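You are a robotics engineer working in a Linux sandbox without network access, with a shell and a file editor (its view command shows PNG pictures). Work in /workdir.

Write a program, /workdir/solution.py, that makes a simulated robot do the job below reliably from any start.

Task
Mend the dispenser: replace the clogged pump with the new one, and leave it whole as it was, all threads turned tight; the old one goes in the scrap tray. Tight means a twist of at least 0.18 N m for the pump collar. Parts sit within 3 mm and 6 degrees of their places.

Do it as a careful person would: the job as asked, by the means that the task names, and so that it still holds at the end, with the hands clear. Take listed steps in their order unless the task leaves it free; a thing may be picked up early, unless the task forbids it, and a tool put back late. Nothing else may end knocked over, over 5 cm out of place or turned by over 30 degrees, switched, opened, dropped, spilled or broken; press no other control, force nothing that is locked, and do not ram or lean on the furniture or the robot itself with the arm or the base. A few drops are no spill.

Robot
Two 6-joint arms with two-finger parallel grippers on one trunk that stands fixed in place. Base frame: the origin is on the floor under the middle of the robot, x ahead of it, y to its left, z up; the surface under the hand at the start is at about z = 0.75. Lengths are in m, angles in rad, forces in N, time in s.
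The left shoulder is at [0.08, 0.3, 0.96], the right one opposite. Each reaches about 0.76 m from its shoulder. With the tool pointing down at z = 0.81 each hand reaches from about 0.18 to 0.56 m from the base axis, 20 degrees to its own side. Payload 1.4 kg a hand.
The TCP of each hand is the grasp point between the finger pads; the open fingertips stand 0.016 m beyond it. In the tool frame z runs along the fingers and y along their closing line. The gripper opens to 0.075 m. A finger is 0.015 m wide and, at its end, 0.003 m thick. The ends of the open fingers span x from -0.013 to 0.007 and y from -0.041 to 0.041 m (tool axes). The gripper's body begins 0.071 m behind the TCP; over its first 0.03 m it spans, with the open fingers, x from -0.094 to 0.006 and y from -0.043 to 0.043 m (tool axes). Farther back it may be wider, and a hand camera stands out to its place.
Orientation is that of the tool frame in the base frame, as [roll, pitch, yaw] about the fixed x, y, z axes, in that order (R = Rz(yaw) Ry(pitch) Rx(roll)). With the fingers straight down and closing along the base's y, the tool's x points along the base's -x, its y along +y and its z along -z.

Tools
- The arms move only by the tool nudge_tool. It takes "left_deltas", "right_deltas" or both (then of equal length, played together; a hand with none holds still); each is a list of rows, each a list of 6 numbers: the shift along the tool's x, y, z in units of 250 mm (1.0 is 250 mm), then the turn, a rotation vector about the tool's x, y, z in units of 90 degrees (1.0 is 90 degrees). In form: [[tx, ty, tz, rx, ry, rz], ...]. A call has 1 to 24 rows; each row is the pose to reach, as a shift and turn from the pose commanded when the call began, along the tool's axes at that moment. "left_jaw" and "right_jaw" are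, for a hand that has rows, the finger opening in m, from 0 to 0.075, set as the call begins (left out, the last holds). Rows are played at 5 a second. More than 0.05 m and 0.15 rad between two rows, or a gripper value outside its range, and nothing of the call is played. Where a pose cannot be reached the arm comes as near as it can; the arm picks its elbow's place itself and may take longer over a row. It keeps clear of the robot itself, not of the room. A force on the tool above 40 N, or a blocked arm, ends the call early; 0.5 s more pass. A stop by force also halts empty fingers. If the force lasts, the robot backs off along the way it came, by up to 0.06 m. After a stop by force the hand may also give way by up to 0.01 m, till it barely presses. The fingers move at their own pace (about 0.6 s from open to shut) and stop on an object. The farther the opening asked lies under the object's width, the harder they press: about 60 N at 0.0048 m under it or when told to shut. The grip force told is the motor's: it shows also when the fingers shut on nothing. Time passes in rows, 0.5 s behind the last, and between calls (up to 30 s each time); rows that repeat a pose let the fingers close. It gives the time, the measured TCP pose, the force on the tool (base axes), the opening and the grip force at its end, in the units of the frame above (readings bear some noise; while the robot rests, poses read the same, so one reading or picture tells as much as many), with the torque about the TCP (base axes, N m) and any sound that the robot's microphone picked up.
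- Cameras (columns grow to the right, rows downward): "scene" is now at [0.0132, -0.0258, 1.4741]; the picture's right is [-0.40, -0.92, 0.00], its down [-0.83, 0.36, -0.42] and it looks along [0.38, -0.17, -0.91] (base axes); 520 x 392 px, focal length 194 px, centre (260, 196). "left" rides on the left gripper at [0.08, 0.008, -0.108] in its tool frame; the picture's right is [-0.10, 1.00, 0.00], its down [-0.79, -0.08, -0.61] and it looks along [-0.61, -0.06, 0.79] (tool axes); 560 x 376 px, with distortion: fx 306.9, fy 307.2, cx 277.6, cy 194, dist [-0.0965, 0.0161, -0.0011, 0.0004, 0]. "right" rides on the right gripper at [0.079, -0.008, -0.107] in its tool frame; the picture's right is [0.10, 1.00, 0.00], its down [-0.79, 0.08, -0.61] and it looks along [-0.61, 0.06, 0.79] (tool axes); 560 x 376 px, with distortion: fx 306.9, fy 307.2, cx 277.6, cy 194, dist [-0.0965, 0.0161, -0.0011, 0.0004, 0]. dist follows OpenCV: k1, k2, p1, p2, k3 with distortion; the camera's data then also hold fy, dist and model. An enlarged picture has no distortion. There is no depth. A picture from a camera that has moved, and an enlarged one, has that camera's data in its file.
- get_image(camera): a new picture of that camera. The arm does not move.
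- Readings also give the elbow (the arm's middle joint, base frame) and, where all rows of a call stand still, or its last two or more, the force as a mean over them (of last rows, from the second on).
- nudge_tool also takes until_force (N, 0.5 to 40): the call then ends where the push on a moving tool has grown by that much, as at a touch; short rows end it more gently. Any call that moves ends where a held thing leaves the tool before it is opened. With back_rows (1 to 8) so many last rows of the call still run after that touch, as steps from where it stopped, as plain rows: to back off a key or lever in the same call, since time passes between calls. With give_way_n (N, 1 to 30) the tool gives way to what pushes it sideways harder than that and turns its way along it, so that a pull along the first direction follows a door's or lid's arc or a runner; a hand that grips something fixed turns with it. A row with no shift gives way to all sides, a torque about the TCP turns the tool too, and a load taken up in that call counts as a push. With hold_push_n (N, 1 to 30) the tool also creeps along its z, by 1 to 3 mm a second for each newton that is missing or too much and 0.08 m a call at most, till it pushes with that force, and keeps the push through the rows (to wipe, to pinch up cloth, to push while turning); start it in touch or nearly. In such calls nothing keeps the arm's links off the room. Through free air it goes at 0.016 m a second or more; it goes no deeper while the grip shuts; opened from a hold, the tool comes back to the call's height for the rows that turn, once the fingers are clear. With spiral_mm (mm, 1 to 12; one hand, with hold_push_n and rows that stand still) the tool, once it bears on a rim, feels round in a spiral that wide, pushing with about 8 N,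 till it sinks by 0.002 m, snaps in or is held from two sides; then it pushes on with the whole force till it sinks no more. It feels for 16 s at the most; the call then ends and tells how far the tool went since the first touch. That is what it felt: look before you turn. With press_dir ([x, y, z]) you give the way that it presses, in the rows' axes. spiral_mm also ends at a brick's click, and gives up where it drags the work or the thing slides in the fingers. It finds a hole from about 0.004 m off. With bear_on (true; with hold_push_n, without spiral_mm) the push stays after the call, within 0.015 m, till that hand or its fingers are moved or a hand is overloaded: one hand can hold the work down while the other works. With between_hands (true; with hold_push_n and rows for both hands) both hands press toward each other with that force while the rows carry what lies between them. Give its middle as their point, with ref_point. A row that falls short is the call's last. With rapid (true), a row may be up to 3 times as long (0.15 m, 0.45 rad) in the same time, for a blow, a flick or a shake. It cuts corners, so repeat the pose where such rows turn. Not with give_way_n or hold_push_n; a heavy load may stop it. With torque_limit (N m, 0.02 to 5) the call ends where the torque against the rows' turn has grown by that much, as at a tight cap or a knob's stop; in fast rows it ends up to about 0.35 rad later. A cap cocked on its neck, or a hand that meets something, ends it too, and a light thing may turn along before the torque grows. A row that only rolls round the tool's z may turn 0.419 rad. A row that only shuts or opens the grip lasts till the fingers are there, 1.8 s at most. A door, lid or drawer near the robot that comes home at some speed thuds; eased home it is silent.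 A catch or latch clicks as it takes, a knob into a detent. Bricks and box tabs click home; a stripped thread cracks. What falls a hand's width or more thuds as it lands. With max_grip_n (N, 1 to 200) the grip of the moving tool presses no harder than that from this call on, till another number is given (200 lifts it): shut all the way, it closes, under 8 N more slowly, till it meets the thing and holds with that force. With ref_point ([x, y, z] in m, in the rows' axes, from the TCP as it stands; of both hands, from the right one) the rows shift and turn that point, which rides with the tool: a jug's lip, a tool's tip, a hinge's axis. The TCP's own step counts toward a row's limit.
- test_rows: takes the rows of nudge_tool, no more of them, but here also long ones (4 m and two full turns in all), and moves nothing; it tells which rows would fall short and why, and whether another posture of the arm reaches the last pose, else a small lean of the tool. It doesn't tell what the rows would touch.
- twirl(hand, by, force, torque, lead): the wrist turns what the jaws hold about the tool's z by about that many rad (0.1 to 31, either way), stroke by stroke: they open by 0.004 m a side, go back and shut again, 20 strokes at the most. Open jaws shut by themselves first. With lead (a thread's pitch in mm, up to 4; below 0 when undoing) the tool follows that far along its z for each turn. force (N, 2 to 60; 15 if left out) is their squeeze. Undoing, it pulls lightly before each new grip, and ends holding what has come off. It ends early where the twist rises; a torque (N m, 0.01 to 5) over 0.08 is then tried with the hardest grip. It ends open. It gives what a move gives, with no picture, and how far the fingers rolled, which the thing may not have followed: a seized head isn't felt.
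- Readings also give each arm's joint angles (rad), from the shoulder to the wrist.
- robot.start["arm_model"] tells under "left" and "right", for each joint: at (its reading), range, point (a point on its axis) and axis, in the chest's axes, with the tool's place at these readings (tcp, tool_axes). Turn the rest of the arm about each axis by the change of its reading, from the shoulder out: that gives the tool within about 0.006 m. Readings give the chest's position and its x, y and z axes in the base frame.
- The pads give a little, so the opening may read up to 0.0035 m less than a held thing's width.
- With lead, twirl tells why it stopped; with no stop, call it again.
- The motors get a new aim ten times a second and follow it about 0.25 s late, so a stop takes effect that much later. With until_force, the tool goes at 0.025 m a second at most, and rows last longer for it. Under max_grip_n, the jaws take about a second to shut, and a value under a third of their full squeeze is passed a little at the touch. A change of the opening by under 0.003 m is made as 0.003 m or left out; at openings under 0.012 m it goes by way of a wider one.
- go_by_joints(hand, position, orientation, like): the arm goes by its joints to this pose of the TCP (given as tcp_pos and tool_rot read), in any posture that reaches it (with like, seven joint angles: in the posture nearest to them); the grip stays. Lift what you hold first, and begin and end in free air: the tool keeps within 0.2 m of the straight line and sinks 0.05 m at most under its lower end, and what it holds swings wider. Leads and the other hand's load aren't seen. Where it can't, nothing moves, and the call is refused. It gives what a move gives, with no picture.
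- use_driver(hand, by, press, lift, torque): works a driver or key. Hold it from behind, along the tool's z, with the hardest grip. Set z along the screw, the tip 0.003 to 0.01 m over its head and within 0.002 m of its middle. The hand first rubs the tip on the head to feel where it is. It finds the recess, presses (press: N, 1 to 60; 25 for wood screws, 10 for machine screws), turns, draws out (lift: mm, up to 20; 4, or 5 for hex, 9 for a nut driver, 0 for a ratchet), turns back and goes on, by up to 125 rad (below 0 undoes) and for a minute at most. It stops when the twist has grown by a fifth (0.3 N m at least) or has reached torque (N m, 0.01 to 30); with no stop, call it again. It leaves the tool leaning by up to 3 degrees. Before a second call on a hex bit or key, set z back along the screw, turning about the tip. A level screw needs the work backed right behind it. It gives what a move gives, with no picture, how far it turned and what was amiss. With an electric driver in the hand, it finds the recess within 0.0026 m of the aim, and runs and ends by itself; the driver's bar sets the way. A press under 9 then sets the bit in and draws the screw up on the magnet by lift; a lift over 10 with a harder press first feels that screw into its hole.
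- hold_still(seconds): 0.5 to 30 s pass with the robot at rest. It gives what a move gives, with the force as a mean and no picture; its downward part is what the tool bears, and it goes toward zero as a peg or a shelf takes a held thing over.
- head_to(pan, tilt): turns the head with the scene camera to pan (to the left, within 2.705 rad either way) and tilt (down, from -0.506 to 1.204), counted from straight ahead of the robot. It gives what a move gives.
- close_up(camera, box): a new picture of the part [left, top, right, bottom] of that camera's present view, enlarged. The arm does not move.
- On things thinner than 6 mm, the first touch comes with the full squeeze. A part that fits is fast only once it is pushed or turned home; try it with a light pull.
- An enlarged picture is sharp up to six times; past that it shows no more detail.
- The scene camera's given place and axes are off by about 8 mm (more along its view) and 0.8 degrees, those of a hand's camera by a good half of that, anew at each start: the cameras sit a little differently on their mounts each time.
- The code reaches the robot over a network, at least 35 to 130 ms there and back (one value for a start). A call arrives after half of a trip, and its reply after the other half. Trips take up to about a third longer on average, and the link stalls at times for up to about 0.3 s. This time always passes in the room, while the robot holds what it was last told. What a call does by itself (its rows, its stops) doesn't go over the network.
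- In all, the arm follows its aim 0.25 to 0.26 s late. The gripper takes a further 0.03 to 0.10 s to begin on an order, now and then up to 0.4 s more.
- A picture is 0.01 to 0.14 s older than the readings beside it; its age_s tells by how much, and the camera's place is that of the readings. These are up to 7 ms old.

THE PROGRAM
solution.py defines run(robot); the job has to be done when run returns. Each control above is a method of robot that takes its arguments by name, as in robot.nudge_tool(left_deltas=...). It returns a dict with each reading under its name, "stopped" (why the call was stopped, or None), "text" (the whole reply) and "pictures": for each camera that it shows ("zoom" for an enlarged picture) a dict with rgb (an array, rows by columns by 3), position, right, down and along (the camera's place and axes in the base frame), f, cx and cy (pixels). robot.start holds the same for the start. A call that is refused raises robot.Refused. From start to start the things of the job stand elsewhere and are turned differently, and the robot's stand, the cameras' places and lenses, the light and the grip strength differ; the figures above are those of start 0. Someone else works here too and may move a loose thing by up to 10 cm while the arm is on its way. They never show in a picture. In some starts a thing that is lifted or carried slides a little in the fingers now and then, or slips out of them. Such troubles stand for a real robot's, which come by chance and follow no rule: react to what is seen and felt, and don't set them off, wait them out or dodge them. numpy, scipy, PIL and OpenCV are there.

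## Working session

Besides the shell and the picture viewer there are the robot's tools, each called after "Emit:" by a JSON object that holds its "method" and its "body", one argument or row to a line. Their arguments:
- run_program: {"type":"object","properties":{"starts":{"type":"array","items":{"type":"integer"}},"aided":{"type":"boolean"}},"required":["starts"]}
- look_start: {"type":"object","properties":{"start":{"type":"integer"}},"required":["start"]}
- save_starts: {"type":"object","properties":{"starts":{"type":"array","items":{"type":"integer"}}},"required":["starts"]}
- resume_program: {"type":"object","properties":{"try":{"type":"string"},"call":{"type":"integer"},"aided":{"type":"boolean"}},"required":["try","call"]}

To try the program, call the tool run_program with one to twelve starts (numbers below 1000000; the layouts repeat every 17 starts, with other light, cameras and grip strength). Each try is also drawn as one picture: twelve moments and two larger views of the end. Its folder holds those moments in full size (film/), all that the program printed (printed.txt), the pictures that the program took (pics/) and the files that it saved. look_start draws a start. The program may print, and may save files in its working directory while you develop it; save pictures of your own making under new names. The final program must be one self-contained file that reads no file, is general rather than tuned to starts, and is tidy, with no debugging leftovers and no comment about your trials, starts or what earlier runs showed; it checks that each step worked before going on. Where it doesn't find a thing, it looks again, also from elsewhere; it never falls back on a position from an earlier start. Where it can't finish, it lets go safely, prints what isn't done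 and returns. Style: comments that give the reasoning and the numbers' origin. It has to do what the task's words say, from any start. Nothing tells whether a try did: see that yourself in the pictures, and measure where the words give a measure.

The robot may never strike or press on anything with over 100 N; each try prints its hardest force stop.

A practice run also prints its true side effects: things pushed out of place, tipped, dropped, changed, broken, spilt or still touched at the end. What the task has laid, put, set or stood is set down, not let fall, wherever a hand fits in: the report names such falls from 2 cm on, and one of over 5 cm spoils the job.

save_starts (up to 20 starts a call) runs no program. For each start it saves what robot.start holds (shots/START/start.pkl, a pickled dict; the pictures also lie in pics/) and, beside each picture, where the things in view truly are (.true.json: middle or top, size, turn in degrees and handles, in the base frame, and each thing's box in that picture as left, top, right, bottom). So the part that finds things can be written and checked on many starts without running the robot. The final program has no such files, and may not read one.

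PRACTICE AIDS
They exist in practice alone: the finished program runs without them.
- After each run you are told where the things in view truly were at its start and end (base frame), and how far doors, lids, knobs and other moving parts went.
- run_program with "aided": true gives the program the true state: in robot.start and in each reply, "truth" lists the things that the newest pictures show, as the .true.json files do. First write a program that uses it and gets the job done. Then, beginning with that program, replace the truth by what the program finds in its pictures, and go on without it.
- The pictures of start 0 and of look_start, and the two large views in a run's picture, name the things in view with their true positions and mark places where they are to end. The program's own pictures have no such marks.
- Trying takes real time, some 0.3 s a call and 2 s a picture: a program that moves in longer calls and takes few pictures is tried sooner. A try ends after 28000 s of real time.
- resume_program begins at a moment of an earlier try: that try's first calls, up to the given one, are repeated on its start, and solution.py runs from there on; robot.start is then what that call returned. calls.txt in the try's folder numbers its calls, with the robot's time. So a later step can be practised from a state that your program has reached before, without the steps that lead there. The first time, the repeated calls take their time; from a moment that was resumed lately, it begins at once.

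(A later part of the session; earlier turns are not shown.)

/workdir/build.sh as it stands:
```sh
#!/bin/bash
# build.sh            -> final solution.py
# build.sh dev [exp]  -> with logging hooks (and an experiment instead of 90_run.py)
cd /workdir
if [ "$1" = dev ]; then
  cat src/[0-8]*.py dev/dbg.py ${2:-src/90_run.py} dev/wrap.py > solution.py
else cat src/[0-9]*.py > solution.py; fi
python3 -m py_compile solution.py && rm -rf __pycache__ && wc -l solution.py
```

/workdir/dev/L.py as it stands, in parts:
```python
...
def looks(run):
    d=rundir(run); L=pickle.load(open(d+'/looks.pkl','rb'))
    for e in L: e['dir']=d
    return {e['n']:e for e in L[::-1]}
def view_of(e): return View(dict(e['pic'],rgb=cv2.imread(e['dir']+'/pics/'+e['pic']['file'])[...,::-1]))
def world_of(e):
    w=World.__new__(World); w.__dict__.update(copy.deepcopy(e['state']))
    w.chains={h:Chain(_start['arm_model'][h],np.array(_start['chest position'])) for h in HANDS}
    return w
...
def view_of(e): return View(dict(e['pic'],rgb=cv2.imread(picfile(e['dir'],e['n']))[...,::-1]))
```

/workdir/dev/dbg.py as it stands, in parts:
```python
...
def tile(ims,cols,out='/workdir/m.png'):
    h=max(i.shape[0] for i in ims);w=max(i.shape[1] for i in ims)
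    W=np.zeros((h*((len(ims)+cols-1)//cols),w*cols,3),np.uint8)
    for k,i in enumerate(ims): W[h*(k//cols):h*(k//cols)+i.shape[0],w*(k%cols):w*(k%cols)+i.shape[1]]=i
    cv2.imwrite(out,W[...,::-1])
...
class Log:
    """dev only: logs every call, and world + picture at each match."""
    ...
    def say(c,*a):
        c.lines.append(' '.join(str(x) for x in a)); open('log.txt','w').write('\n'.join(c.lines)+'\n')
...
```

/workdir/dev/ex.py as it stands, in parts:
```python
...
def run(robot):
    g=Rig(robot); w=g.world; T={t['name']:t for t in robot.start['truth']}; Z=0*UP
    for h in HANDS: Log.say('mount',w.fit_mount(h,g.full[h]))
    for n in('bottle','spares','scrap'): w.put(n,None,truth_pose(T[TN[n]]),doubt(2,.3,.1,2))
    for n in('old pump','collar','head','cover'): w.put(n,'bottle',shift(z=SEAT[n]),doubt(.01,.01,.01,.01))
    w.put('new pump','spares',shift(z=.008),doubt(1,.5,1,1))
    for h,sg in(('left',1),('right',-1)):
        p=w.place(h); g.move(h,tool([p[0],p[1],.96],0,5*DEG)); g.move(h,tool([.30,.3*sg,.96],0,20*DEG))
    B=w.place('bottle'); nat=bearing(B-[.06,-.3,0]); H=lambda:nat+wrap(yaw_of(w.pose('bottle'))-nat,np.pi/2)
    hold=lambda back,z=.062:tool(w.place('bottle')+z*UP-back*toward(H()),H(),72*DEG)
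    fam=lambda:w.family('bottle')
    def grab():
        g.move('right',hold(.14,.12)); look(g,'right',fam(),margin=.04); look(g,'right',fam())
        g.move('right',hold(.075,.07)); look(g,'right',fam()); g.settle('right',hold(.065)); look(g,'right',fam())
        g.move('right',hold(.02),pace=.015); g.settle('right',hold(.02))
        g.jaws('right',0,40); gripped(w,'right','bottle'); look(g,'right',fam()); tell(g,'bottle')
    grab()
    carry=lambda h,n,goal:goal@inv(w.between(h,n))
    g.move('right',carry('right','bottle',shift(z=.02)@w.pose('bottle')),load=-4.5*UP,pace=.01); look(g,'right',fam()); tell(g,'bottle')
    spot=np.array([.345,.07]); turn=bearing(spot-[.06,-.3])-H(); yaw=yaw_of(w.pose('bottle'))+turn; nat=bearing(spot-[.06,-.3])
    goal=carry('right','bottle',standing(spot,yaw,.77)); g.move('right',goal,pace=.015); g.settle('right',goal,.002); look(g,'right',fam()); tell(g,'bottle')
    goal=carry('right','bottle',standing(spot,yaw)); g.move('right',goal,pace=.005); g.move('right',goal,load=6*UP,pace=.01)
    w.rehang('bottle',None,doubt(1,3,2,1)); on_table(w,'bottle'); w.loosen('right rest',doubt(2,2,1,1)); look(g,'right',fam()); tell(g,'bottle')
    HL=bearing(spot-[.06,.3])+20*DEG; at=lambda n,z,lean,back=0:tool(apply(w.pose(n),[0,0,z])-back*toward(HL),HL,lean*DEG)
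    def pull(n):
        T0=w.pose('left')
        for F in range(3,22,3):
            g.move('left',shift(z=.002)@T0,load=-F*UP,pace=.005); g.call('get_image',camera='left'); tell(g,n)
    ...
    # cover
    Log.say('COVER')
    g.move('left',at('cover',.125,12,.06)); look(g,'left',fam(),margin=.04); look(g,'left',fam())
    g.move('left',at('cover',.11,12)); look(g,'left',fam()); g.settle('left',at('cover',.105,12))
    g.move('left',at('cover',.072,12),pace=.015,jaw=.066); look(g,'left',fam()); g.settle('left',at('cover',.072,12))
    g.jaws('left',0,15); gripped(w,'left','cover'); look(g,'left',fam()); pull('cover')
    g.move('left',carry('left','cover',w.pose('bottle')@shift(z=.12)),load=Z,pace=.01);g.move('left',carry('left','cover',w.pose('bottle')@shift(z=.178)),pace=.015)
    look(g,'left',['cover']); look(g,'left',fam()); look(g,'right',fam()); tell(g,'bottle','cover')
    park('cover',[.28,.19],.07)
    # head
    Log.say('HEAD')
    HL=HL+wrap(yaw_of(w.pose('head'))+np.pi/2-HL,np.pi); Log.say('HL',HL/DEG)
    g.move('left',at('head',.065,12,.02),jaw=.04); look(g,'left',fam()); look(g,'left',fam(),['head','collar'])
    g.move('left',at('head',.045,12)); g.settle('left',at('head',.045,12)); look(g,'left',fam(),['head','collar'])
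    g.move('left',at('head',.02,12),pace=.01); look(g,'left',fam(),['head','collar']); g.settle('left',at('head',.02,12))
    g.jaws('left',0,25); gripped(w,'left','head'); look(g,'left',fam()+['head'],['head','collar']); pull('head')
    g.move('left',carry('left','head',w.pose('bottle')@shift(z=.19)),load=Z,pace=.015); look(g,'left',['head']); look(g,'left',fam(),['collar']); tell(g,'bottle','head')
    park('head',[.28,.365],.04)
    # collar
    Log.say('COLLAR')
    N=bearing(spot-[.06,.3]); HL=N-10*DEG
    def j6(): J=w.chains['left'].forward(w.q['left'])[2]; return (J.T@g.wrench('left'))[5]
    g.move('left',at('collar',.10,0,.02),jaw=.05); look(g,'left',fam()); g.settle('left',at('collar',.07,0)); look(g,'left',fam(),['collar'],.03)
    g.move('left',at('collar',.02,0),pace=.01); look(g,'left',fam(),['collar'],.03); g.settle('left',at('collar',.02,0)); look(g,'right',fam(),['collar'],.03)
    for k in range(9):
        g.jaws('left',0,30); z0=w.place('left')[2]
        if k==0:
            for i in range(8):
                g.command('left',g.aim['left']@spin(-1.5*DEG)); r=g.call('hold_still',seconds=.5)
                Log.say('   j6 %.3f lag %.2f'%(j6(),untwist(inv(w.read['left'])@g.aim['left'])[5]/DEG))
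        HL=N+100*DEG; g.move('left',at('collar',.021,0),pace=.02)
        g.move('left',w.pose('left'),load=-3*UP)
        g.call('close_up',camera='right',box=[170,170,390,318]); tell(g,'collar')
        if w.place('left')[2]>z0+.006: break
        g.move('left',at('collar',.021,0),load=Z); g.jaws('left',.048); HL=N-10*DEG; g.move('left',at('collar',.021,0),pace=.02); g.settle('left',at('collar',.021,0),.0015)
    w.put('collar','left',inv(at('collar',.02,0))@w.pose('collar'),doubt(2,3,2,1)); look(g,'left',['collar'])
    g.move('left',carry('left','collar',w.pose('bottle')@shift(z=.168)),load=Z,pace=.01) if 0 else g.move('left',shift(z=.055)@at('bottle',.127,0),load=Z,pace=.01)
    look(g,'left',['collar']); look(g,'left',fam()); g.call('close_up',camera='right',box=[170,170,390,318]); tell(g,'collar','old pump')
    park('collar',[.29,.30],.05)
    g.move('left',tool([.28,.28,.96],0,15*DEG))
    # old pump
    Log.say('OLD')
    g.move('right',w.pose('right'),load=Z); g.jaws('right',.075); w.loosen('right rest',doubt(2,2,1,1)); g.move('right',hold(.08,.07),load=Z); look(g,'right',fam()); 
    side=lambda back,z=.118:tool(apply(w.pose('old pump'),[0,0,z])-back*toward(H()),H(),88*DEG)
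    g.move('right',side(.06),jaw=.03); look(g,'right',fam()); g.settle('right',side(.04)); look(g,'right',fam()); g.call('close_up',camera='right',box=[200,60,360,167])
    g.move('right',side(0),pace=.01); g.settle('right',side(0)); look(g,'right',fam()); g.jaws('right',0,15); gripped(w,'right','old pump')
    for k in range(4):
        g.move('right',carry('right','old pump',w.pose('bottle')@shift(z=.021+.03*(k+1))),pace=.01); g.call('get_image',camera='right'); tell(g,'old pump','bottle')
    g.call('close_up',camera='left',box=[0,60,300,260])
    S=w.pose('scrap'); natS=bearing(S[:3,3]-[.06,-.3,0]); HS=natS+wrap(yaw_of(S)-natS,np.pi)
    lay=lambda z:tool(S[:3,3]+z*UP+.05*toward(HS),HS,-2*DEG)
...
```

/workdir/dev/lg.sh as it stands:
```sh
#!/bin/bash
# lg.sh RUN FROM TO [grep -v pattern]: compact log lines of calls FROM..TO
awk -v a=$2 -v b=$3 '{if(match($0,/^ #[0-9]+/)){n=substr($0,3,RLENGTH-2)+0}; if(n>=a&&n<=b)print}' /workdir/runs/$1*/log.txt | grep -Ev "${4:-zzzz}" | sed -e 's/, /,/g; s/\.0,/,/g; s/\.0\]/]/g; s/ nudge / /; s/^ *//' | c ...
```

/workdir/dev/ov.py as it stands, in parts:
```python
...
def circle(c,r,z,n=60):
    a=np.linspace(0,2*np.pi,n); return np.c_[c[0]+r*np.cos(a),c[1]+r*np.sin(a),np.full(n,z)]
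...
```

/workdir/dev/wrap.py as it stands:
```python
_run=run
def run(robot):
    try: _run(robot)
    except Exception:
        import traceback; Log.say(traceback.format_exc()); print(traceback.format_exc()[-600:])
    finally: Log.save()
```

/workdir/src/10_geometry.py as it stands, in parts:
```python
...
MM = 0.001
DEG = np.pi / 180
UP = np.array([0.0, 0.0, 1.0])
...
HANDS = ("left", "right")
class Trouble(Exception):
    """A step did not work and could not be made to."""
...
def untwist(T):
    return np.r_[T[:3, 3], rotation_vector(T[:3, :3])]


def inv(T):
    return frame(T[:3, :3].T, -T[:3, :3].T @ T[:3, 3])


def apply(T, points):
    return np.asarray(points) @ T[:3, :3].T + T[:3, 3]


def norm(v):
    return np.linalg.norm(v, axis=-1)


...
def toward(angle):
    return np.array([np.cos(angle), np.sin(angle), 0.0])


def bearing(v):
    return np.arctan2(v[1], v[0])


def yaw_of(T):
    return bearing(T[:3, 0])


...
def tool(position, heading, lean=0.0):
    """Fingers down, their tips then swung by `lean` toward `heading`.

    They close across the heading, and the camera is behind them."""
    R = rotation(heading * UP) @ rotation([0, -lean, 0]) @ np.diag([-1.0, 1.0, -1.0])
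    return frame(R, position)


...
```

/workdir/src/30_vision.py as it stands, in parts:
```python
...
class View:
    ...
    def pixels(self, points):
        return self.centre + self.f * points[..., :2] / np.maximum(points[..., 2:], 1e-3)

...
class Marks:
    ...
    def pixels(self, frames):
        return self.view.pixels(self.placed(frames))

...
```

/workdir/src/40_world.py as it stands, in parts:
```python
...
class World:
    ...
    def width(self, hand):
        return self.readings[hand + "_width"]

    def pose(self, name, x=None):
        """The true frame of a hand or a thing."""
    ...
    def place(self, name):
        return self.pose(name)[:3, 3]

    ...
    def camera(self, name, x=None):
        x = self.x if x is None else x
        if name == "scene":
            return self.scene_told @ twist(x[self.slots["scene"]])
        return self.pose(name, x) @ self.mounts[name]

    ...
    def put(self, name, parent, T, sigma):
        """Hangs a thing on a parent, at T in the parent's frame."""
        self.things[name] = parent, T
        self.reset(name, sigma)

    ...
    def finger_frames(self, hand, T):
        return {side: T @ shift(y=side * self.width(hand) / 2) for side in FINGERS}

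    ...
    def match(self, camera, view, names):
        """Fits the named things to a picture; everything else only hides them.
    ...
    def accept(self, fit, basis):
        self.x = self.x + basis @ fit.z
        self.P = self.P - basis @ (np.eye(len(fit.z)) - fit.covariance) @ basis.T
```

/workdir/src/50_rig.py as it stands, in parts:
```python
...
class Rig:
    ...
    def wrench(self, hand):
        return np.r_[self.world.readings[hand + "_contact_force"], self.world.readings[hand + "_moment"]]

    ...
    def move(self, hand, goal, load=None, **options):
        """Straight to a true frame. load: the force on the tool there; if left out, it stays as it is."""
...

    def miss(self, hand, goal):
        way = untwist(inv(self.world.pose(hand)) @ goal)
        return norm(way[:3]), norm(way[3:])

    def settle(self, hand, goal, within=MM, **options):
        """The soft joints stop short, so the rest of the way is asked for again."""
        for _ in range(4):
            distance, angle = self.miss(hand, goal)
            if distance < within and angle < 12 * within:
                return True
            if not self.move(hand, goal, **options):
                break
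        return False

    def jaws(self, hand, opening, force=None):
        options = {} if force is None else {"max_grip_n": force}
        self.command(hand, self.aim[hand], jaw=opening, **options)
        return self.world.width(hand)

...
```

```bash
cd /workdir && grep -n -E "^(COLLAR|OLD|NEW)" -A1 runs/012*/log.txt | cut -c1-40; dev/lg.sh 012 104 215 " look |hold_| r " | sed 's/est .* TRUE/TRUE/' | cut -c1-170 | head -75
```

```text
112:COLLAR
113- #95 t86 nudge l 10x[23.6, -274.3, 5
--
206:OLD
207- #177 t177 nudge r 3x[-56.2, 22.4, 5
--
255:NEW
256- #223 t237 nudge l 5x[-117.5, 14.3, 
--
312:COLLAR ON
313- #274 t285 nudge l 4x[27.2, -2.6, 10
#104 t92 l 1x[-4.9,2.6,12.3,-0.6,-0.2,-0.6]  p [345.6,66.9,888.3] F [-2,2.6,15.7] Mz -0.14 w 50.2 g 0 
#105 t93 l 1x[-1.5,1.4,11.1,-0.8,0.6,-0.3]  p [347.1,65.4,887.2] F [-4.9,5.2,18.9] Mz -0.22 w 50.2 g 0 
#106 t94 l 1x[0.5,1.2,10.1,-0.8,0.7,-0.1]  p [347.7,63.3,886] F [-3.6,4.1,23.7] Mz -0.24 w 50.2 g 1 
#108 t96 l 1x[0,0,0,0,0,0] {'max_grip_n': 30,'left_jaw': 0.0} p [349.7,66.4,884.8] F [-5.1,4.7,22.3] Mz -0.53 w 36.5 g 30 
#109 t97 l 1x[0,0,0,0,0,-1.5]  p [349.3,65.9,884.6] F [-4.2,4.8,22.5] Mz -0.54 w 36.5 g 30 
j6 -0.502 lag -3.66
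#111 t98 l 1x[0,0,0,-0,0,-1.5]  p [349.8,66.2,884.7] F [-3.5,4.4,23.3] Mz -0.75 w 36.5 g 30 
j6 -0.695 lag -4.82
#113 t100 l 1x[0,0,0,0,-0,-1.5]  p [349.4,66.3,884.5] F [-5.1,4.1,23.5] Mz -0.83 w 36.5 g 30 
j6 -0.784 lag -5.63
#115 t102 l 1x[0,0,0,0,0,-1.5]  p [348.9,66.4,884.7] F [-4.1,4.2,23.2] Mz -1.0 w 36.5 g 30 
j6 -0.899 lag -6.16
#117 t104 l 1x[0,0,0,0,-0,-1.5]  p [348.4,66.4,884.5] F [-6.9,5.5,23] Mz -1.06 w 36.5 g 29 
j6 -0.897 lag -6.75
#119 t106 l 1x[0,0,0,0,-0,-1.5]  p [348,66.6,884.4] F [-8.1,5.6,21.4] Mz -1.07 w 36.5 g 29 
j6 -0.932 lag -7.16
#121 t108 l 1x[0,0,0,-0,-0,-1.5]  p [347.7,66.7,884.3] F [-5.7,4.7,21.1] Mz -1.16 w 36.5 g 29 
j6 -1.036 lag -7.45
#123 t110 l 1x[0,0,0,-0,0,-1.5]  p [347.5,66.9,884.2] F [-8.1,5.1,22.5] Mz -1.16 w 36.5 g 28 
j6 -1.008 lag -7.76
#125 t115 l 14x[3.3,-0.6,10,2.7,4.2,-104.5]  p [348.2,61,880.7] F [-3,6,28.4] Mz -0.08 w 36.5 g 28 
#126 t116 l 3x[13.6,7.5,-65.5,1.3,6.4,1.7]  p [347.7,60.8,884.9] F [-0.6,2.1,-3.6] Mz -0.03 w 36.5 g 28 
= collar TRUE(#127) [0.345,0.069,0.868] z [0.858,0.879] yaw -8.0 tilt 0
#128 t117 l 2x[-10.7,5.9,9.3,-0.1,-7.2,6.1]  p [346.8,62,884] F [0.6,0.9,4.8] Mz 0.1 w 36.5 g 28 
#129 t118 l 1x[0,0,0,0,0,0] {'left_jaw': 0.048} p [348.1,64.4,882.6] F [-0.1,0,0.3] Mz 0.04 w 48.3 g 0 
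#130 t122 l 14x[-1.5,-1.6,1.3,-0.5,-0.8,110.8]  p [355.6,71.7,879.1] F [2.8,2.4,-0.1] Mz 0.67 w 48.3 g 0 
#131 t123 l 1x[1.7,-9.2,0.6,0.2,2.4,5]  p [358.4,70.9,881.5] F [8.5,3.8,5.4] Mz 1.09 w 47.9 g 0 
#132 t123 l 1x[2.9,-11.3,3.6,1.5,1.7,1.8]  p [357.3,70.1,881.5] F [7.1,6.3,5.6] Mz 1.1 w 47.5 g 0 
#133 t124 l 1x[2.5,-9.9,3.9,1.3,1.3,1.2]  p [356,68.7,881.6] F [11.6,4.7,7.3] Mz 1.35 w 47.5 g 0 
#134 t125 l 1x[2.7,-8,4.3,1.4,1.3,0.8]  p [355,67.9,881.4] F [10.3,8.9,8.3] Mz 1.46 w 47.1 g 0 
#135 t126 l 1x[0,0,0,0,0,0] {'max_grip_n': 30,'left_jaw': 0.0} p [352.6,64.9,881.3] F [7.5,9.3,7.4] Mz 1.31 w 39.1 g 29 
#136 t130 l 14x[6.9,-4,7.8,14.2,-9.1,-109.1]  p [340.4,67.8,877.8] F [7.3,4.6,10.3] Mz -0.06 w 38.8 g 34 
#137 t131 l 2x[-25.2,-34.2,-25.5,7.8,-5.3,-2.1]  p [342.4,68.2,878.5] F [3.4,-0.2,-2.9] Mz -0.01 w 38.8 g 35 
= collar TRUE(#138) [0.338,0.072,0.87] z [0.859,0.882] yaw 98.0 tilt 2
#139 t132 l 2x[-5.6,4.1,5.1,-13.1,-2.9,-6.4]  p [347,66.5,879.7] F [-0.9,0.7,-0.4] Mz -0.03 w 36.1 g 26 
#140 t133 l 1x[0,0,0,0,0,0] {'left_jaw': 0.048} p [346.5,66.8,879.7] F [-1.2,0.4,0] Mz -0.01 w 48.3 g 0 
#141 t137 l 14x[-0.1,-4,-1.7,-0.7,-0.6,109.5]  p [354.6,68.3,878.7] F [5.6,0.6,1.4] Mz 1.14 w 47.9 g 0 
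#142 t138 l 1x[3.7,-6.3,0.6,0.3,1.6,7]  p [359,69.2,880.6] F [9.2,1.2,5.7] Mz 1.17 w 47.5 g 0 
#143 t138 l 1x[4.6,-10.8,2.7,0.9,1.9,1.6]  p [358.9,69.2,880.9] F [9.5,2.8,6.4] Mz 1.27 w 47.5 g 0 
#144 t139 l 1x[4.2,-10.8,3.3,1.4,1.7,1.1]  p [358.3,68.9,881.2] F [11.7,4.1,6.3] Mz 1.44 w 47.1 g 0 
#145 t140 l 1x[3.8,-10.1,4,1.8,1.6,0.7]  p [356.8,67.8,880.9] F [12.2,6.8,7.4] Mz 1.53 w 47.1 g 0 
#146 t141 l 1x[0,0,0,0,0,0] {'max_grip_n': 30,'left_jaw': 0.0} p [354.3,64.3,880.9] F [11.4,6.5,6.8] Mz 1.26 w 36.9 g 28 
#147 t144 l 14x[8.3,-5.3,7.7,15.3,-9.3,-109.1]  p [341.4,78.1,878.5] F [8.3,5.3,8.4] Mz 0.03 w 35.7 g 32 
#148 t146 l 2x[-34,-33.6,-21.5,7.2,-8.1,-2.2]  p [343.9,78.6,878.6] F [-0.7,1.4,-3.6] Mz -0.01 w 35.7 g 32 
= collar TRUE(#149) [0.334,0.074,0.871] z [0.86,0.882] yaw -151.0 tilt 2
#150 t147 l 2x[4,-0.9,6.7,-13.2,-0.7,-6.2]  p [347.7,75.7,880.7] F [-0.4,3.7,0.2] Mz -0.08 w 33.1 g 28 
#151 t148 l 1x[0,0,0,0,0,0] {'left_jaw': 0.048} p [347.1,71,881.8] F [-0.6,0.7,-0.4] Mz -0.06 w 47.9 g 0 
#152 t152 l 14x[4,-5.8,0.5,-1.7,0.8,109.5]  p [359.8,62.8,876.5] F [3.3,2.4,0.9] Mz 0.39 w 47.5 g 0 
#153 t152 l 1x[11.4,-6.6,-0.8,0.5,1.2,3.7]  p [362.8,62.6,876.8] F [11.9,-1.4,0.9] Mz 0.57 w 47.5 g 0 
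#154 t153 l 1x[13.2,-9.7,-0.2,2,2.9,0.6]  p [360.8,64.6,877] F [11.7,-0.5,1.9] Mz 0.6 w 47.1 g 0 
#155 t154 l 1x[10.3,-9.5,0.5,2.3,3,0.1]  p [360.2,64.9,876.6] F [8.1,3.5,1.3] Mz 0.59 w 47.1 g 0 
#156 t155 l 1x[9.7,-9.2,1,2,2.4,-0]  p [359.2,65,877.1] F [13.4,2,2.7] Mz 0.7 w 47.1 g 0 
#157 t157 l 1x[0,0,0,0,0,0] {'max_grip_n': 30,'left_jaw': 0.0} p [338.8,54.7,876.1] F [7.3,-0.8,2] Mz 0.21 w 0.0 g 33 
#158 t161 l 15x[8.2,13.8,1.2,20.7,-11.4,-110.8]  p [329.6,66.2,894.1] F [8.7,-7.8,-3.9] Mz -0.27 w 0.0 g 33 
#159 t162 l 2x[14.5,-46.3,-13.2,10.4,3,2.5]  p [334.2,59.4,904.4] F [-2.6,0.6,-0.7] Mz 0.0 w 0.0 g 33 
= collar TRUE(#160) [0.331,0.099,0.873] z [0.857,0.888] yaw 95.0 tilt 12
#162 t164 l 5x[-7.4,-12.6,-32.4,-15.6,-14.1,-2]  p [347.3,66.6,933.8] F [1.6,-0.2,-0.3] Mz -0.04 w 0.0 g 33 
= collar TRUE(#165) [0.332,0.099,0.873] z [0.857,0.888] yaw 95.0 tilt 12
= old pump TRUE(#165) [0.328,0.094,0.843] z [0.773,0.912] yaw -124.0 tilt 12
#166 t166 l 8x[-170.7,164.9,32.5,-0.2,1.8,61.1]  p [288.8,299.8,904.9] F [2.5,-1,0.5] Mz 0.05 w 0.0 g 33 
#167 t168 l 5x[-8.2,-0.6,120.1,-0.1,-0.6,0.1]  p [291.9,299.4,786.1] F [-0.6,0,2] Mz -0.01 w 0.0 g 32 
#169 t170 l 5x[1.3,0.6,18.7,-0,0.4,-0.3]  p [289.5,300,770.2] F [-1.6,-1,4.6] Mz -0.02 w 0.0 g 33 
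= collar TRUE(#170) [0.333,0.098,0.873] z [0.857,0.888] yaw 95.0 tilt 12
#171 t171 l 1x[0,0,0,0,0,0] {'left_jaw': 0.05} p [289.6,279.9,773.5] F [-0.6,-4.9,6.5] Mz 0.01 w 49.4 g 0 
= collar TRUE(#172) [0.333,0.097,0.873] z [0.857,0.888] yaw 95.0 tilt 12
#173 t172 l 3x[1.8,-20.8,-56.8,5.4,-0,-0.3]  p [290,279,820.7] F [-0.4,-0.5,-2.1] Mz 0.0 w 49.8 g 0 
#175 t174 l 5x[7.3,-12.1,-144.1,-0,0.1,-0]  p [290.6,278.8,963.7] F [-3.6,0.4,-1.9] Mz -0.04 w 49.8 g 0 
#176 t176 l 3x[8.1,2.9,5.5,-5.5,-15.1,1.5]  p [280.6,280.6,964] F [2.5,-1.2,1.1] Mz -0.02 w 49.8 g 0 
OLD
= old pump TRUE(#197) [0.365,0.173,0.777] z [0.762,0.792] yaw -82.0 tilt 89
= bottle TRUE(#197) [0.352,0.147,0.779] z [0.749,0.809] yaw -25.0 tilt 90
= old pump TRUE(#199) [0.365,0.173,0.777] z [0.762,0.792] yaw -82.0 tilt 89
= bottle TRUE(#199) [0.352,0.147,0.779] z [0.749,0.809] yaw -25.0 tilt 90
= old pump TRUE(#201) [0.365,0.173,0.777] z [0.762,0.792] yaw -82.0 tilt 89
= bottle TRUE(#201) [0.352,0.147,0.779] z [0.749,0.809] yaw -25.0 tilt 90
```

```bash
cd /workdir/dev && cat > h1.py <<'E'
from L import *
ims=[]
for run,n in [a.split(':') for a in sys.argv[1:]]:
    e=looks(run)[int(n)]; w=world_of(e); v=view_of(e); c=e['camera']; o='right' if c=='left' else 'left'
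    w.accept(*w.match(c,v,e['names'])); eye=inv(w.camera(c)); T=eye@w.pose(o)
    im=cv2.resize(np.clip((v.rgb/255.)**.5*255,0,255).astype(np.uint8),None,fx=1.5,fy=1.5,interpolation=cv2.INTER_CUBIC)
    px=lambda P:((v.pixels(apply(T,P))+.5)*1.5-.5).round().astype(np.int32)
    for side,F in w.finger_frames(o,np.eye(4)).items():
        y=F[1,3]; col=(255,255,0) if side>0 else (0,255,255)
        for z in(16,0,-20,-40,-60,-71):
            for x in(6,-20,-40,-60,-80,-94):
                if x<-25+z*1.2: continue
                u=px(np.array([x*MM,y,z*MM])); cv2.circle(im,tuple(map(int,u)),2,col,-1)
                if x==6 or z==-71: cv2.putText(im,'%d,%d'%(x,z),tuple(map(int,u)),0,.35,col,1,cv2.LINE_AA)
    ims.append(im)
tile(ims,2)
E
grep look ../runs/011*/log.txt | grep -E "look left" | cut -c1-30 | tr '\n' ' '; python3 h1.py 011:31 011:69 011:100 008:46 && echo ok
```

```text
 #31 look left x1.2 z2 3 bottl  #32 look left x1.6 z2 1 bottl  #34 look left x1.7 z2 2 bottl  #40 look left x1.3 z2 1 bottl  #46 look left x1.5 z2 1 bottl  #55 look left x1.3 z2 0 cover  #56 look left x2.9 z2 2 bottl  #60 look left x1.3 z2 0 cover  #62 look left x1.3 z2 0 cover  #64 look left x1.3 z2 1 cover  #66 look left x1.7 z2 1 cover  #69 look left x1.8 z2 1 bottl  #70 look left x2.4 z2 0 bottl  #75 look left x2.0 z2 0 bottl  #77 look left x1.8 z2 1 bottl  #81 look left x1.8 z2 1 bottl  #87 look left x2.7 z2 1 head   #88 look left x2.9 z2 1 bottl  #91 look left x2.7 z2 0 head   #93 look left x2.7 z2 0 head   #95 look left x2.7 z2 0 head   #97 look left x3.3 z2 0 head   #100 look left x2.1 z2 1 bott  #105 look left x1.8 z2 0 bott  #107 look left x1.4 z2 0 bott ok
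```

View /workdir/m.png

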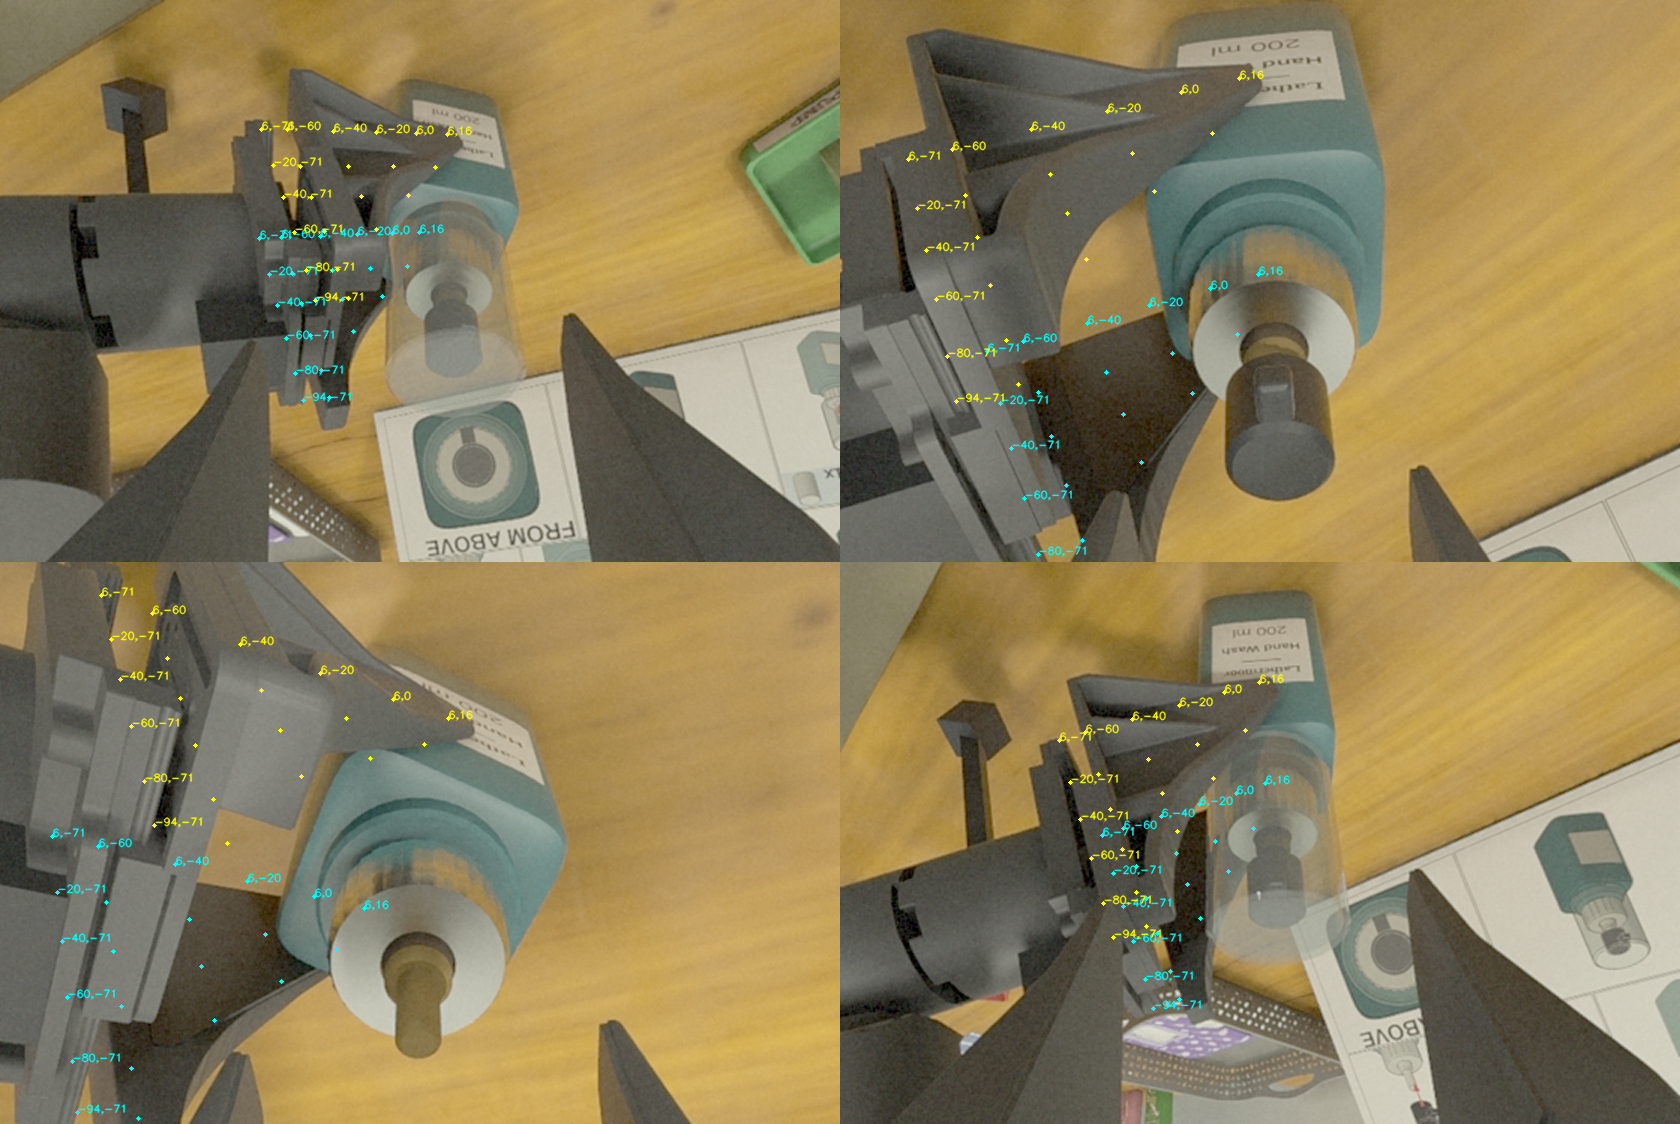

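```bash
cd /workdir
python3 - <<'E'
p='dev/ex.py'; s=open(p).read()
s=s.replace("hold=lambda back,z=.062:tool(w.place('bottle')+z*UP-back*toward(H()),H(),72*DEG)","hold=lambda back,z=.076:tool(w.place('bottle')+z*UP-back*toward(H()),H(),78*DEG)")
s=s.replace("hold(.075,.07)","hold(.075,.085)").replace("hold(.02)","hold(.023)").replace("hold(.02,","hold(.023,").replace("hold(.08,.07)","hold(.08,.085)")
s=s.replace("turn=bearing(spot-[.06,-.3])-H(); yaw=yaw_of(w.pose('bottle'))+turn; nat=bearing(spot-[.06,-.3])","turn=35*DEG-H(); yaw=yaw_of(w.pose('bottle'))+turn; nat=35*DEG")
s=s.replace("N-10*DEG","-25*DEG").replace("N+100*DEG","65*DEG")
s=s.replace("    for h in HANDS: Log.say('mount'","""    _mv=g.move
    def mv(h,goal,**k):
        r=_mv(h,goal,**k)
        if not r or norm(g.wrench(h)[:3])>15: raise Trouble('force')
        return r
    g.move=mv
    for h in HANDS: Log.say('mount'""")
s=s.replace("    w.put('collar','left',inv","    if g.world.width('left')<.03: raise Trouble('lost')\n    w.put('collar','left',inv")
s=s.replace("[.29,.30]","[.36,.385]").replace("[.28,.365]","[.27,.33]").replace("[.28,.19]","[.27,.19]").replace("[.36,.385]","[.275,.385]").replace("[.27,.33]","[.275,.315]")
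open(p,'w').write(s)
p='src/50_rig.py'; s=open(p).read()
a=s.index('    def miss('); b=s.index('    def jaws(')
s=s[:a]+'''    def settle(self, hand, goal, within=MM, **options):
        """The soft joints stop short, so the rest of the way is asked for again."""
        for _ in range(4):
            now = self.world.pose(hand)
            miss = (goal - now)[:3, 3] * [1, 1, 0.5]  # friction holds the height twice as loosely
            if norm(miss) < within and norm(untwist(inv(now) @ goal)[3:]) < 15 * within:
                return True
            if not self.move(hand, goal, **options):
                break
        return False

'''+s[b:]
open(p,'w').write(s)
E
./build.sh dev dev/ex.py
```

```text
951 solution.py
```

Emit:
{"method": "run_program", "body": {
  "starts": [6],
  "aided": true
}}

```text
start 6: the program ran to its end; ended at 468 s after 454 calls; force stops 0; side effects: none; picture: runs/013_start6/film.png
truly, at the start (base frame, m): hand wash dispenser middle [0.408, 0.053, 0.81], turned -99.0 degrees; new pump middle [0.451, 0.292, 0.826], turned -67.0 degrees; pump head middle [0.404, 0.054, 0.904], turned -99.0 degrees; pump collar middle [0.408, 0.053, 0.867], turned -99.0 degrees; dust cover middle [0.408, 0.053, 0.884], turned -99.0 degrees; disp scrap top [0.37, -0.369, 0.754], turned -59.0 degrees; green spares tray middle [0.451, 0.292, 0.793], turned -67.0 degrees; scrap tray middle [0.37, -0.369, 0.759], turned -59.0 degrees; crumpled wet wipe middle [0.644, -0.276, 0.762], its own corners [[0.578, -0.237, 0.778], [0.61, -0.313, 0.753], [0.68, -0.33, 0.77], [0.669, -0.233, 0.753]], 54% lying open; fresh wet wipe middle [0.69, -0.391, 0.76], its own corners [[0.614, -0.372, 0.76], [0.615, -0.41, 0.76], [0.765,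 -0.41, 0.76], [0.764, -0.372, 0.76]], 65% lying open; pack of wet wipes middle [0.69, -0.392, 0.759]; leaflet middle [0.678, 0.12, 0.883], turned -93.0 degrees; plastic basket middle [0.723, -0.343, 0.788], turned -90.0 degrees; folded wet wipe middle [0.758, -0.27, 0.755], its own corners [[0.725, -0.232, 0.753], [0.724, -0.232, 0.753], [0.725, -0.233, 0.754], [0.726, -0.232, 0.754]], 27% lying open
truly, at the end (base frame, m): hand wash dispenser middle [0.373, 0.091, 0.81], turned -146.0 degrees; new pump middle [0.361, 0.041, 0.76], turned -132.0 degrees; pump head middle [0.261, 0.319, 0.761], turned -87.0 degrees; pump collar middle [0.373, 0.091, 0.874], turned -59.0 degrees; dust cover middle [0.265, 0.194, 0.789], turned -153.0 degrees; clogged pump middle [0.374, 0.091, 0.839], turned -146.0 degrees; disp scrap top [0.376, -0.367, 0.754], turned -58.0 degrees; spray bottle trigger middle [0.727, -0.746, 0.975], turned to -0.0 degrees (shut 0.0, open 20.0); dish cloth middle [0.593, -0.692, 0.751], its own corners [[0.498, -0.593, 0.751], [0.493, -0.781, 0.751], [0.681, -0.788, 0.751], [0.687, -0.6, 0.751]], 100% lying open; green spares tray middle [0.45, 0.292, 0.793], turned -67.0 degrees; spray bottle middle [0.74, -0.78, 0.885], turned -70.0 degrees; scrap tray middle [0.376, -0.367, 0.759], turned -58.0 degrees
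truly, parts that move: spray bottle trigger turns from 0 (shut) to 20 (open) degrees: -0 at the start, -0 to -0 on the way, -0 at the end
```

```bash
cd /workdir && grep -E "^(COLLAR|OLD|NEW)" -A1 runs/013*/log.txt | cut -c1-10 | tr '\n' ' '; dev/lg.sh 013 90 215 " look |hold_| r " | sed 's/est .* TRUE/TRUE/' | cut -c1-150 | grep -E "j6|TRUE|heard|Troub|load|max_grip| 1[0-9]x" | head -70
```

```text
COLLAR  #92 t84 n -- OLD  #209 t221 -- NEW  #255 t264 -- COLLAR ON  #313 t327 #104 t94 l 1x[0,0,0,0,0,0] {'max_grip_n': 30,'left_jaw': 0.0} p [350.1,65.4,875.7] F [-0.2,0.8,-0.1] Mz 0.03 w 37.2 g 29 
j6 -0.036 lag -0.64
j6 -0.072 lag -1.00
j6 -0.112 lag -0.90
j6 -0.053 lag -0.57
j6 -0.061 lag -0.70
j6 -0.027 lag -1.00
j6 -0.021 lag -0.60
j6 -0.034 lag -0.90
#121 t111 l 10x[3.7,0.9,0.6,1.1,0.1,-78.9]  p [349.7,66.8,875.8] F [0.1,-0.9,-0.4] Mz -0.1 w 37.2 g 29 
= collar TRUE(#123) [0.343,0.07,0.868] z [0.858,0.879] yaw -54.0 tilt 0
#126 t117 l 12x[1.5,-3.2,-4.1,-1,0.8,90.2]  p [350.3,64.7,882] F [1.1,-0.5,-0.6] Mz 0.01 w 48.3 g 0 
#129 t120 l 1x[0,0,0,0,0,0] {'max_grip_n': 30,'left_jaw': 0.0} p [348.4,65.5,877.3] F [-0.3,-1,-1.3] Mz -0.02 w 37.2 g 28 
#130 t123 l 12x[1.9,1,2.1,0.8,0.3,-90.2]  p [349.4,65.3,877.3] F [1.7,-1.7,2] Mz -0.04 w 37.2 g 29 
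= collar TRUE(#132) [0.343,0.07,0.869] z [0.858,0.88] yaw 35.0 tilt 0
#135 t129 l 12x[0.5,-2.2,-3.6,-0.8,0.4,89.9]  p [349.1,64.9,882.4] F [1.1,-1.3,0.1] Mz 0.03 w 48.3 g 0 
#138 t132 l 1x[0,0,0,0,0,0] {'max_grip_n': 30,'left_jaw': 0.0} p [349.7,66.1,877] F [-0.4,-0.5,0.4] Mz 0.01 w 37.2 g 28 
#139 t135 l 12x[2.8,0,1.9,0.8,0.2,-90]  p [350.3,66.2,877.1] F [3.5,-2.3,1.4] Mz 0.02 w 37.2 g 29 
= collar TRUE(#141) [0.344,0.07,0.87] z [0.859,0.88] yaw 124.0 tilt 0
#144 t140 l 12x[0.4,-2.5,-3.6,-0.9,0.1,89.9]  p [348.9,65.1,882.2] F [-0.4,0.8,-0.2] Mz -0.01 w 48.3 g 0 
#146 t143 l 1x[0,0,0,0,0,0] {'max_grip_n': 30,'left_jaw': 0.0} p [348.4,66.1,878.8] F [1.4,0.3,0.7] Mz 0.0 w 37.2 g 28 
#147 t146 l 12x[1.5,0.5,3.5,1.1,0.4,-90.6]  p [350,65.4,878.7] F [2,-1.1,2.9] Mz -0.06 w 37.2 g 29 
= collar TRUE(#149) [0.343,0.07,0.871] z [0.86,0.881] yaw -145.0 tilt 0
#152 t151 l 12x[-0.3,-2.5,-1.7,-0.5,0.3,89.9]  p [349.1,66.4,879.6] F [1,-1,0.4] Mz 0.02 w 48.3 g 0 
#153 t153 l 1x[0,0,0,0,0,0] {'max_grip_n': 30,'left_jaw': 0.0} p [349,66.1,879.2] F [-0.6,-0.2,0.1] Mz 0.01 w 37.2 g 28 
#154 t156 l 12x[2.1,0.3,4,0.5,-0.1,-89.8]  p [349.9,65.7,879] F [1.7,0.3,2.1] Mz -0.03 w 37.2 g 29 
= collar TRUE(#156) [0.343,0.07,0.871] z [0.861,0.882] yaw -56.0 tilt 0
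#159 t161 l 12x[0.3,-2.9,-3.3,-0.6,0.1,89.6]  p [348.9,65.4,882] F [-1,0.7,-1.1] Mz 0.01 w 48.3 g 0 
#161 t164 l 1x[0,0,0,0,0,0] {'max_grip_n': 30,'left_jaw': 0.0} p [348.7,65.2,879] F [1.1,-1.3,1.2] Mz 0.04 w 37.2 g 29 
#162 t167 l 12x[2.3,1.2,3.8,1,0,-90.2]  p [349.6,66.1,879] F [1.2,-1.1,0.2] Mz -0.06 w 37.2 g 29 
= collar TRUE(#164) [0.343,0.071,0.872] z [0.861,0.883] yaw 35.0 tilt 0
#167 t172 l 12x[-0.5,-3.4,-2.1,-0.6,0,89.9]  p [350.3,65.1,880.8] F [2.4,-0.7,-0.6] Mz 0.0 w 48.3 g 0 
#169 t174 l 1x[0,0,0,0,0,0] {'max_grip_n': 30,'left_jaw': 0.0} p [347.7,66.3,878.3] F [-0.6,0,-0.3] Mz -0.01 w 37.2 g 29 
#170 t177 l 12x[0.8,0.6,3.1,0.8,0.2,-90.2]  p [349.6,65.4,877.9] F [2.2,-1.4,2] Mz -0.06 w 37.2 g 29 
= collar TRUE(#172) [0.344,0.071,0.873] z [0.862,0.883] yaw 124.0 tilt 0
#175 t183 l 12x[-0.3,-2.7,-2.6,-0.7,0.3,89.9]  p [349.3,66.2,881] F [-2.9,1.4,-0.4] Mz 0.05 w 48.3 g 0 
#177 t185 l 1x[0,0,0,0,0,0] {'max_grip_n': 30,'left_jaw': 0.0} p [348.6,65.7,877.1] F [-0.2,0.3,-0.3] Mz 0.0 w 36.9 g 29 
#178 t188 l 12x[2,0.8,1.9,0.7,0.2,-90.2]  p [349.5,65.8,877.3] F [2.9,-0.1,-0.1] Mz -0.04 w 36.9 g 29 
= collar TRUE(#180) [0.343,0.071,0.874] z [0.863,0.884] yaw -146.0 tilt 0
#183 t194 l 12x[0.2,-2.6,-3.7,-1.2,0.3,89.9]  p [348.9,63.8,882.7] F [2.4,-0.7,0.1] Mz 0.06 w 47.9 g 0 
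#185 t196 l 1x[0,0,0,0,0,0] {'max_grip_n': 30,'left_jaw': 0.0} p [347.5,66.4,878] F [-2.2,1.3,-0.2] Mz 0.02 w 36.9 g 28 
#186 t199 l 12x[0.6,0.6,2.8,1.2,0.1,-90.1]  p [350,65.6,877.5] F [0.5,-0.7,0.9] Mz -0.07 w 36.9 g 28 
= collar TRUE(#188) [0.343,0.071,0.874] z [0.864,0.885] yaw -57.0 tilt 0
#191 t204 l 12x[-0.9,-2,-3.1,-0.5,0,89.6]  p [348.8,68.1,882.7] F [-3.3,2.5,-1.1] Mz 0.0 w 47.9 g 0 
= collar TRUE(#197) [0.344,0.071,0.874] z [0.864,0.885] yaw -57.0 tilt 0
= old pump TRUE(#197) [0.343,0.071,0.839] z [0.771,0.907] yaw -144.0 tilt 0
#198 t211 l 11x[200.6,250.2,45.4,2.4,1.5,-46.4]  p [273.6,383.9,904] F [0.1,-1,0.9] Mz 0.02 w 47.9 g 0 
= collar TRUE(#202) [0.344,0.071,0.874] z [0.864,0.885] yaw -57.0 tilt 0
= collar TRUE(#204) [0.344,0.071,0.874] z [0.864,0.885] yaw -57.0 tilt 0
```

```bash
cd /workdir && sed -i 's/for k in range(9):/for k in range(18):/' dev/ex.py && sed -i "s/    if g.world.width('left')<.03: raise/    if not .03<g.world.width('left')<.042: raise/" dev/ex.py && ./build.sh dev dev/ex.py
```

```text
951 solution.py
```

Emit:
{"method": "run_program", "body": {
  "starts": [6],
  "aided": true
}}

```text
start 6: the program ran to its end; ended at 329 s after 308 calls; force stops 1, the hardest at 40 N; side effects: disp scrap was pushed out of place; disp pump is still touched; picture: runs/014_start6/film.png
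truly, at the start (base frame, m): hand wash dispenser middle [0.408, 0.053, 0.81], turned -99.0 degrees; new pump middle [0.451, 0.292, 0.826], turned -67.0 degrees; pump head middle [0.404, 0.054, 0.904], turned -99.0 degrees; pump collar middle [0.408, 0.053, 0.867], turned -99.0 degrees; dust cover middle [0.408, 0.053, 0.884], turned -99.0 degrees; disp scrap top [0.37, -0.369, 0.754], turned -59.0 degrees; green spares tray middle [0.451, 0.292, 0.793], turned -67.0 degrees; scrap tray middle [0.37, -0.369, 0.759], turned -59.0 degrees; crumpled wet wipe middle [0.644, -0.276, 0.762], its own corners [[0.578, -0.237, 0.778], [0.61, -0.313, 0.753], [0.68, -0.33, 0.77], [0.669, -0.233, 0.753]], 54% lying open; fresh wet wipe middle [0.69, -0.391, 0.76], its own corners [[0.614, -0.372, 0.76], [0.615, -0.41, 0.76], [0.765, -0.41, 0.76], [0.764, -0.372, 0.76]], 65% lying open; pack of wet wipes middle [0.69, -0.392, 0.759]; leaflet middle [0.678, 0.12, 0.883], turned -93.0 degrees; plastic basket middle [0.723, -0.343, 0.788], turned -90.0 degrees; folded wet wipe middle [0.758, -0.27, 0.755], its own corners [[0.725, -0.232, 0.753], [0.724, -0.232, 0.753], [0.725, -0.233, 0.754], [0.726, -0.232, 0.754]], 27% lying open
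truly, at the end (base frame, m): hand wash dispenser middle [0.33, 0.082, 0.811], turned -153.0 degrees; new pump middle [0.335, 0.074, 0.877], turned -115.0 degrees; pump head middle [0.266, 0.314, 0.761], turned -82.0 degrees; pump collar middle [0.263, 0.392, 0.76], turned -103.0 degrees; dust cover middle [0.265, 0.194, 0.789], turned -153.0 degrees; clogged pump middle [0.349, -0.349, 0.76], turned -158.0 degrees; scrap tray middle [0.418, -0.308, 0.759], turned -40.0 degrees; green spares tray middle [0.45, 0.293, 0.793], turned -67.0 degrees; leaflet middle [0.678, 0.12, 0.883], turned -93.0 degrees; crumpled wet wipe middle [0.644, -0.276, 0.762], its own corners [[0.578, -0.237, 0.778], [0.61, -0.313, 0.753], [0.68, -0.33, 0.77], [0.669, -0.233, 0.753]], 54% lying open

    g.move('left',over('new pump',.06),pace=.01); look(g,'right',['new pump','bottle']); g.settle('left',over('new pump',.06)); tell(g,'new pump')
                                                                                         ~~~~~~~~^^^^^^^^^^^^^^^^^^^^^^^^^^^^^
  File "solution.py", line 720, in settle
    if not self.move(hand, goal, **options):
           ~~~~~~~~~^^^^^^^^^^^^^^^^^^^^^^^
  File "solution.py", line 821, in mv
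    if not r or norm(g.wrench(h)[:3])>15: raise Trouble('force')
                                          ^^^^^^^^^^^^^^^^^^^^^^
<run_path>.Trouble: force
```

```bash
cd /workdir; grep -E "^(COLLAR|OLD|NEW)" -A1 runs/014*/log.txt | cut -c1-10 | tr '\n' ' '; dev/lg.sh 014 186 700 " look |hold_" | sed 's/est .* TRUE/TRUE/' | cut -c1-150 | grep -E "TRUE|heard|Troub|^[A-Z]" | head -70
```

```text
COLLAR  #89 t80 n -- OLD  #241 t266 -- NEW  #287 t309 = collar TRUE(#188) [0.341,0.073,0.875] z [0.864,0.885] yaw -57.0 tilt 0
= collar TRUE(#197) [0.341,0.073,0.875] z [0.864,0.886] yaw 33.0 tilt 0
= collar TRUE(#206) [0.341,0.072,0.876] z [0.865,0.886] yaw 122.0 tilt 0
= collar TRUE(#215) [0.341,0.073,0.877] z [0.866,0.887] yaw -149.0 tilt 0
= collar TRUE(#224) [0.341,0.069,0.891] z [0.88,0.902] yaw -60.0 tilt 1
= collar TRUE(#229) [0.34,0.067,0.937] z [0.926,0.948] yaw -59.0 tilt 1
= old pump TRUE(#229) [0.341,0.072,0.839] z [0.771,0.907] yaw -144.0 tilt 0
= collar TRUE(#234) [0.265,0.39,0.769] z [0.758,0.78] yaw -103.0 tilt 2
= collar TRUE(#236) [0.263,0.392,0.76] z [0.75,0.771] yaw -103.0 tilt 0
OLD
= old pump TRUE(#261) [0.349,0.077,0.857] z [0.788,0.926] yaw -143.0 tilt 3
= bottle TRUE(#261) [0.345,0.074,0.812] z [0.75,0.874] yaw -144.0 tilt 3
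= old pump TRUE(#263) [0.355,0.083,0.896] z [0.828,0.965] yaw -143.0 tilt 2
= bottle TRUE(#263) [0.348,0.077,0.811] z [0.75,0.872] yaw -144.0 tilt 1
= old pump TRUE(#265) [0.355,0.082,0.936] z [0.868,1.005] yaw -143.0 tilt 1
= bottle TRUE(#265) [0.348,0.077,0.81] z [0.75,0.871] yaw -144.0 tilt 0
= old pump TRUE(#267) [0.351,0.078,0.965] z [0.897,1.034] yaw -144.0 tilt 1
= bottle TRUE(#267) [0.348,0.077,0.81] z [0.75,0.871] yaw -144.0 tilt 0
= old pump TRUE(#279) [0.376,-0.365,0.795] z [0.769,0.822] yaw -106.0 tilt 99
= old pump TRUE(#282) [0.349,-0.349,0.76] z [0.737,0.783] yaw -158.0 tilt 84
NEW
= new pump TRUE(#299) [0.45,0.293,0.948] z [0.88,1.016] yaw -67.0 tilt 1
= new pump TRUE(#305) [0.344,0.066,0.944] z [0.876,1.012] yaw -104.0 tilt 1
= bottle TRUE(#305) [0.348,0.077,0.81] z [0.75,0.871] yaw -144.0 tilt 0
Traceback (most recent call last):
File "solution.py",line 948,in run
File "solution.py",line 921,in run
File "solution.py",line 720,in settle
File "solution.py",line 821,in mv
if not r or norm(g.wrench(h)[:3])>15: raise Trouble('force')
<run_path>.Trouble: force
```

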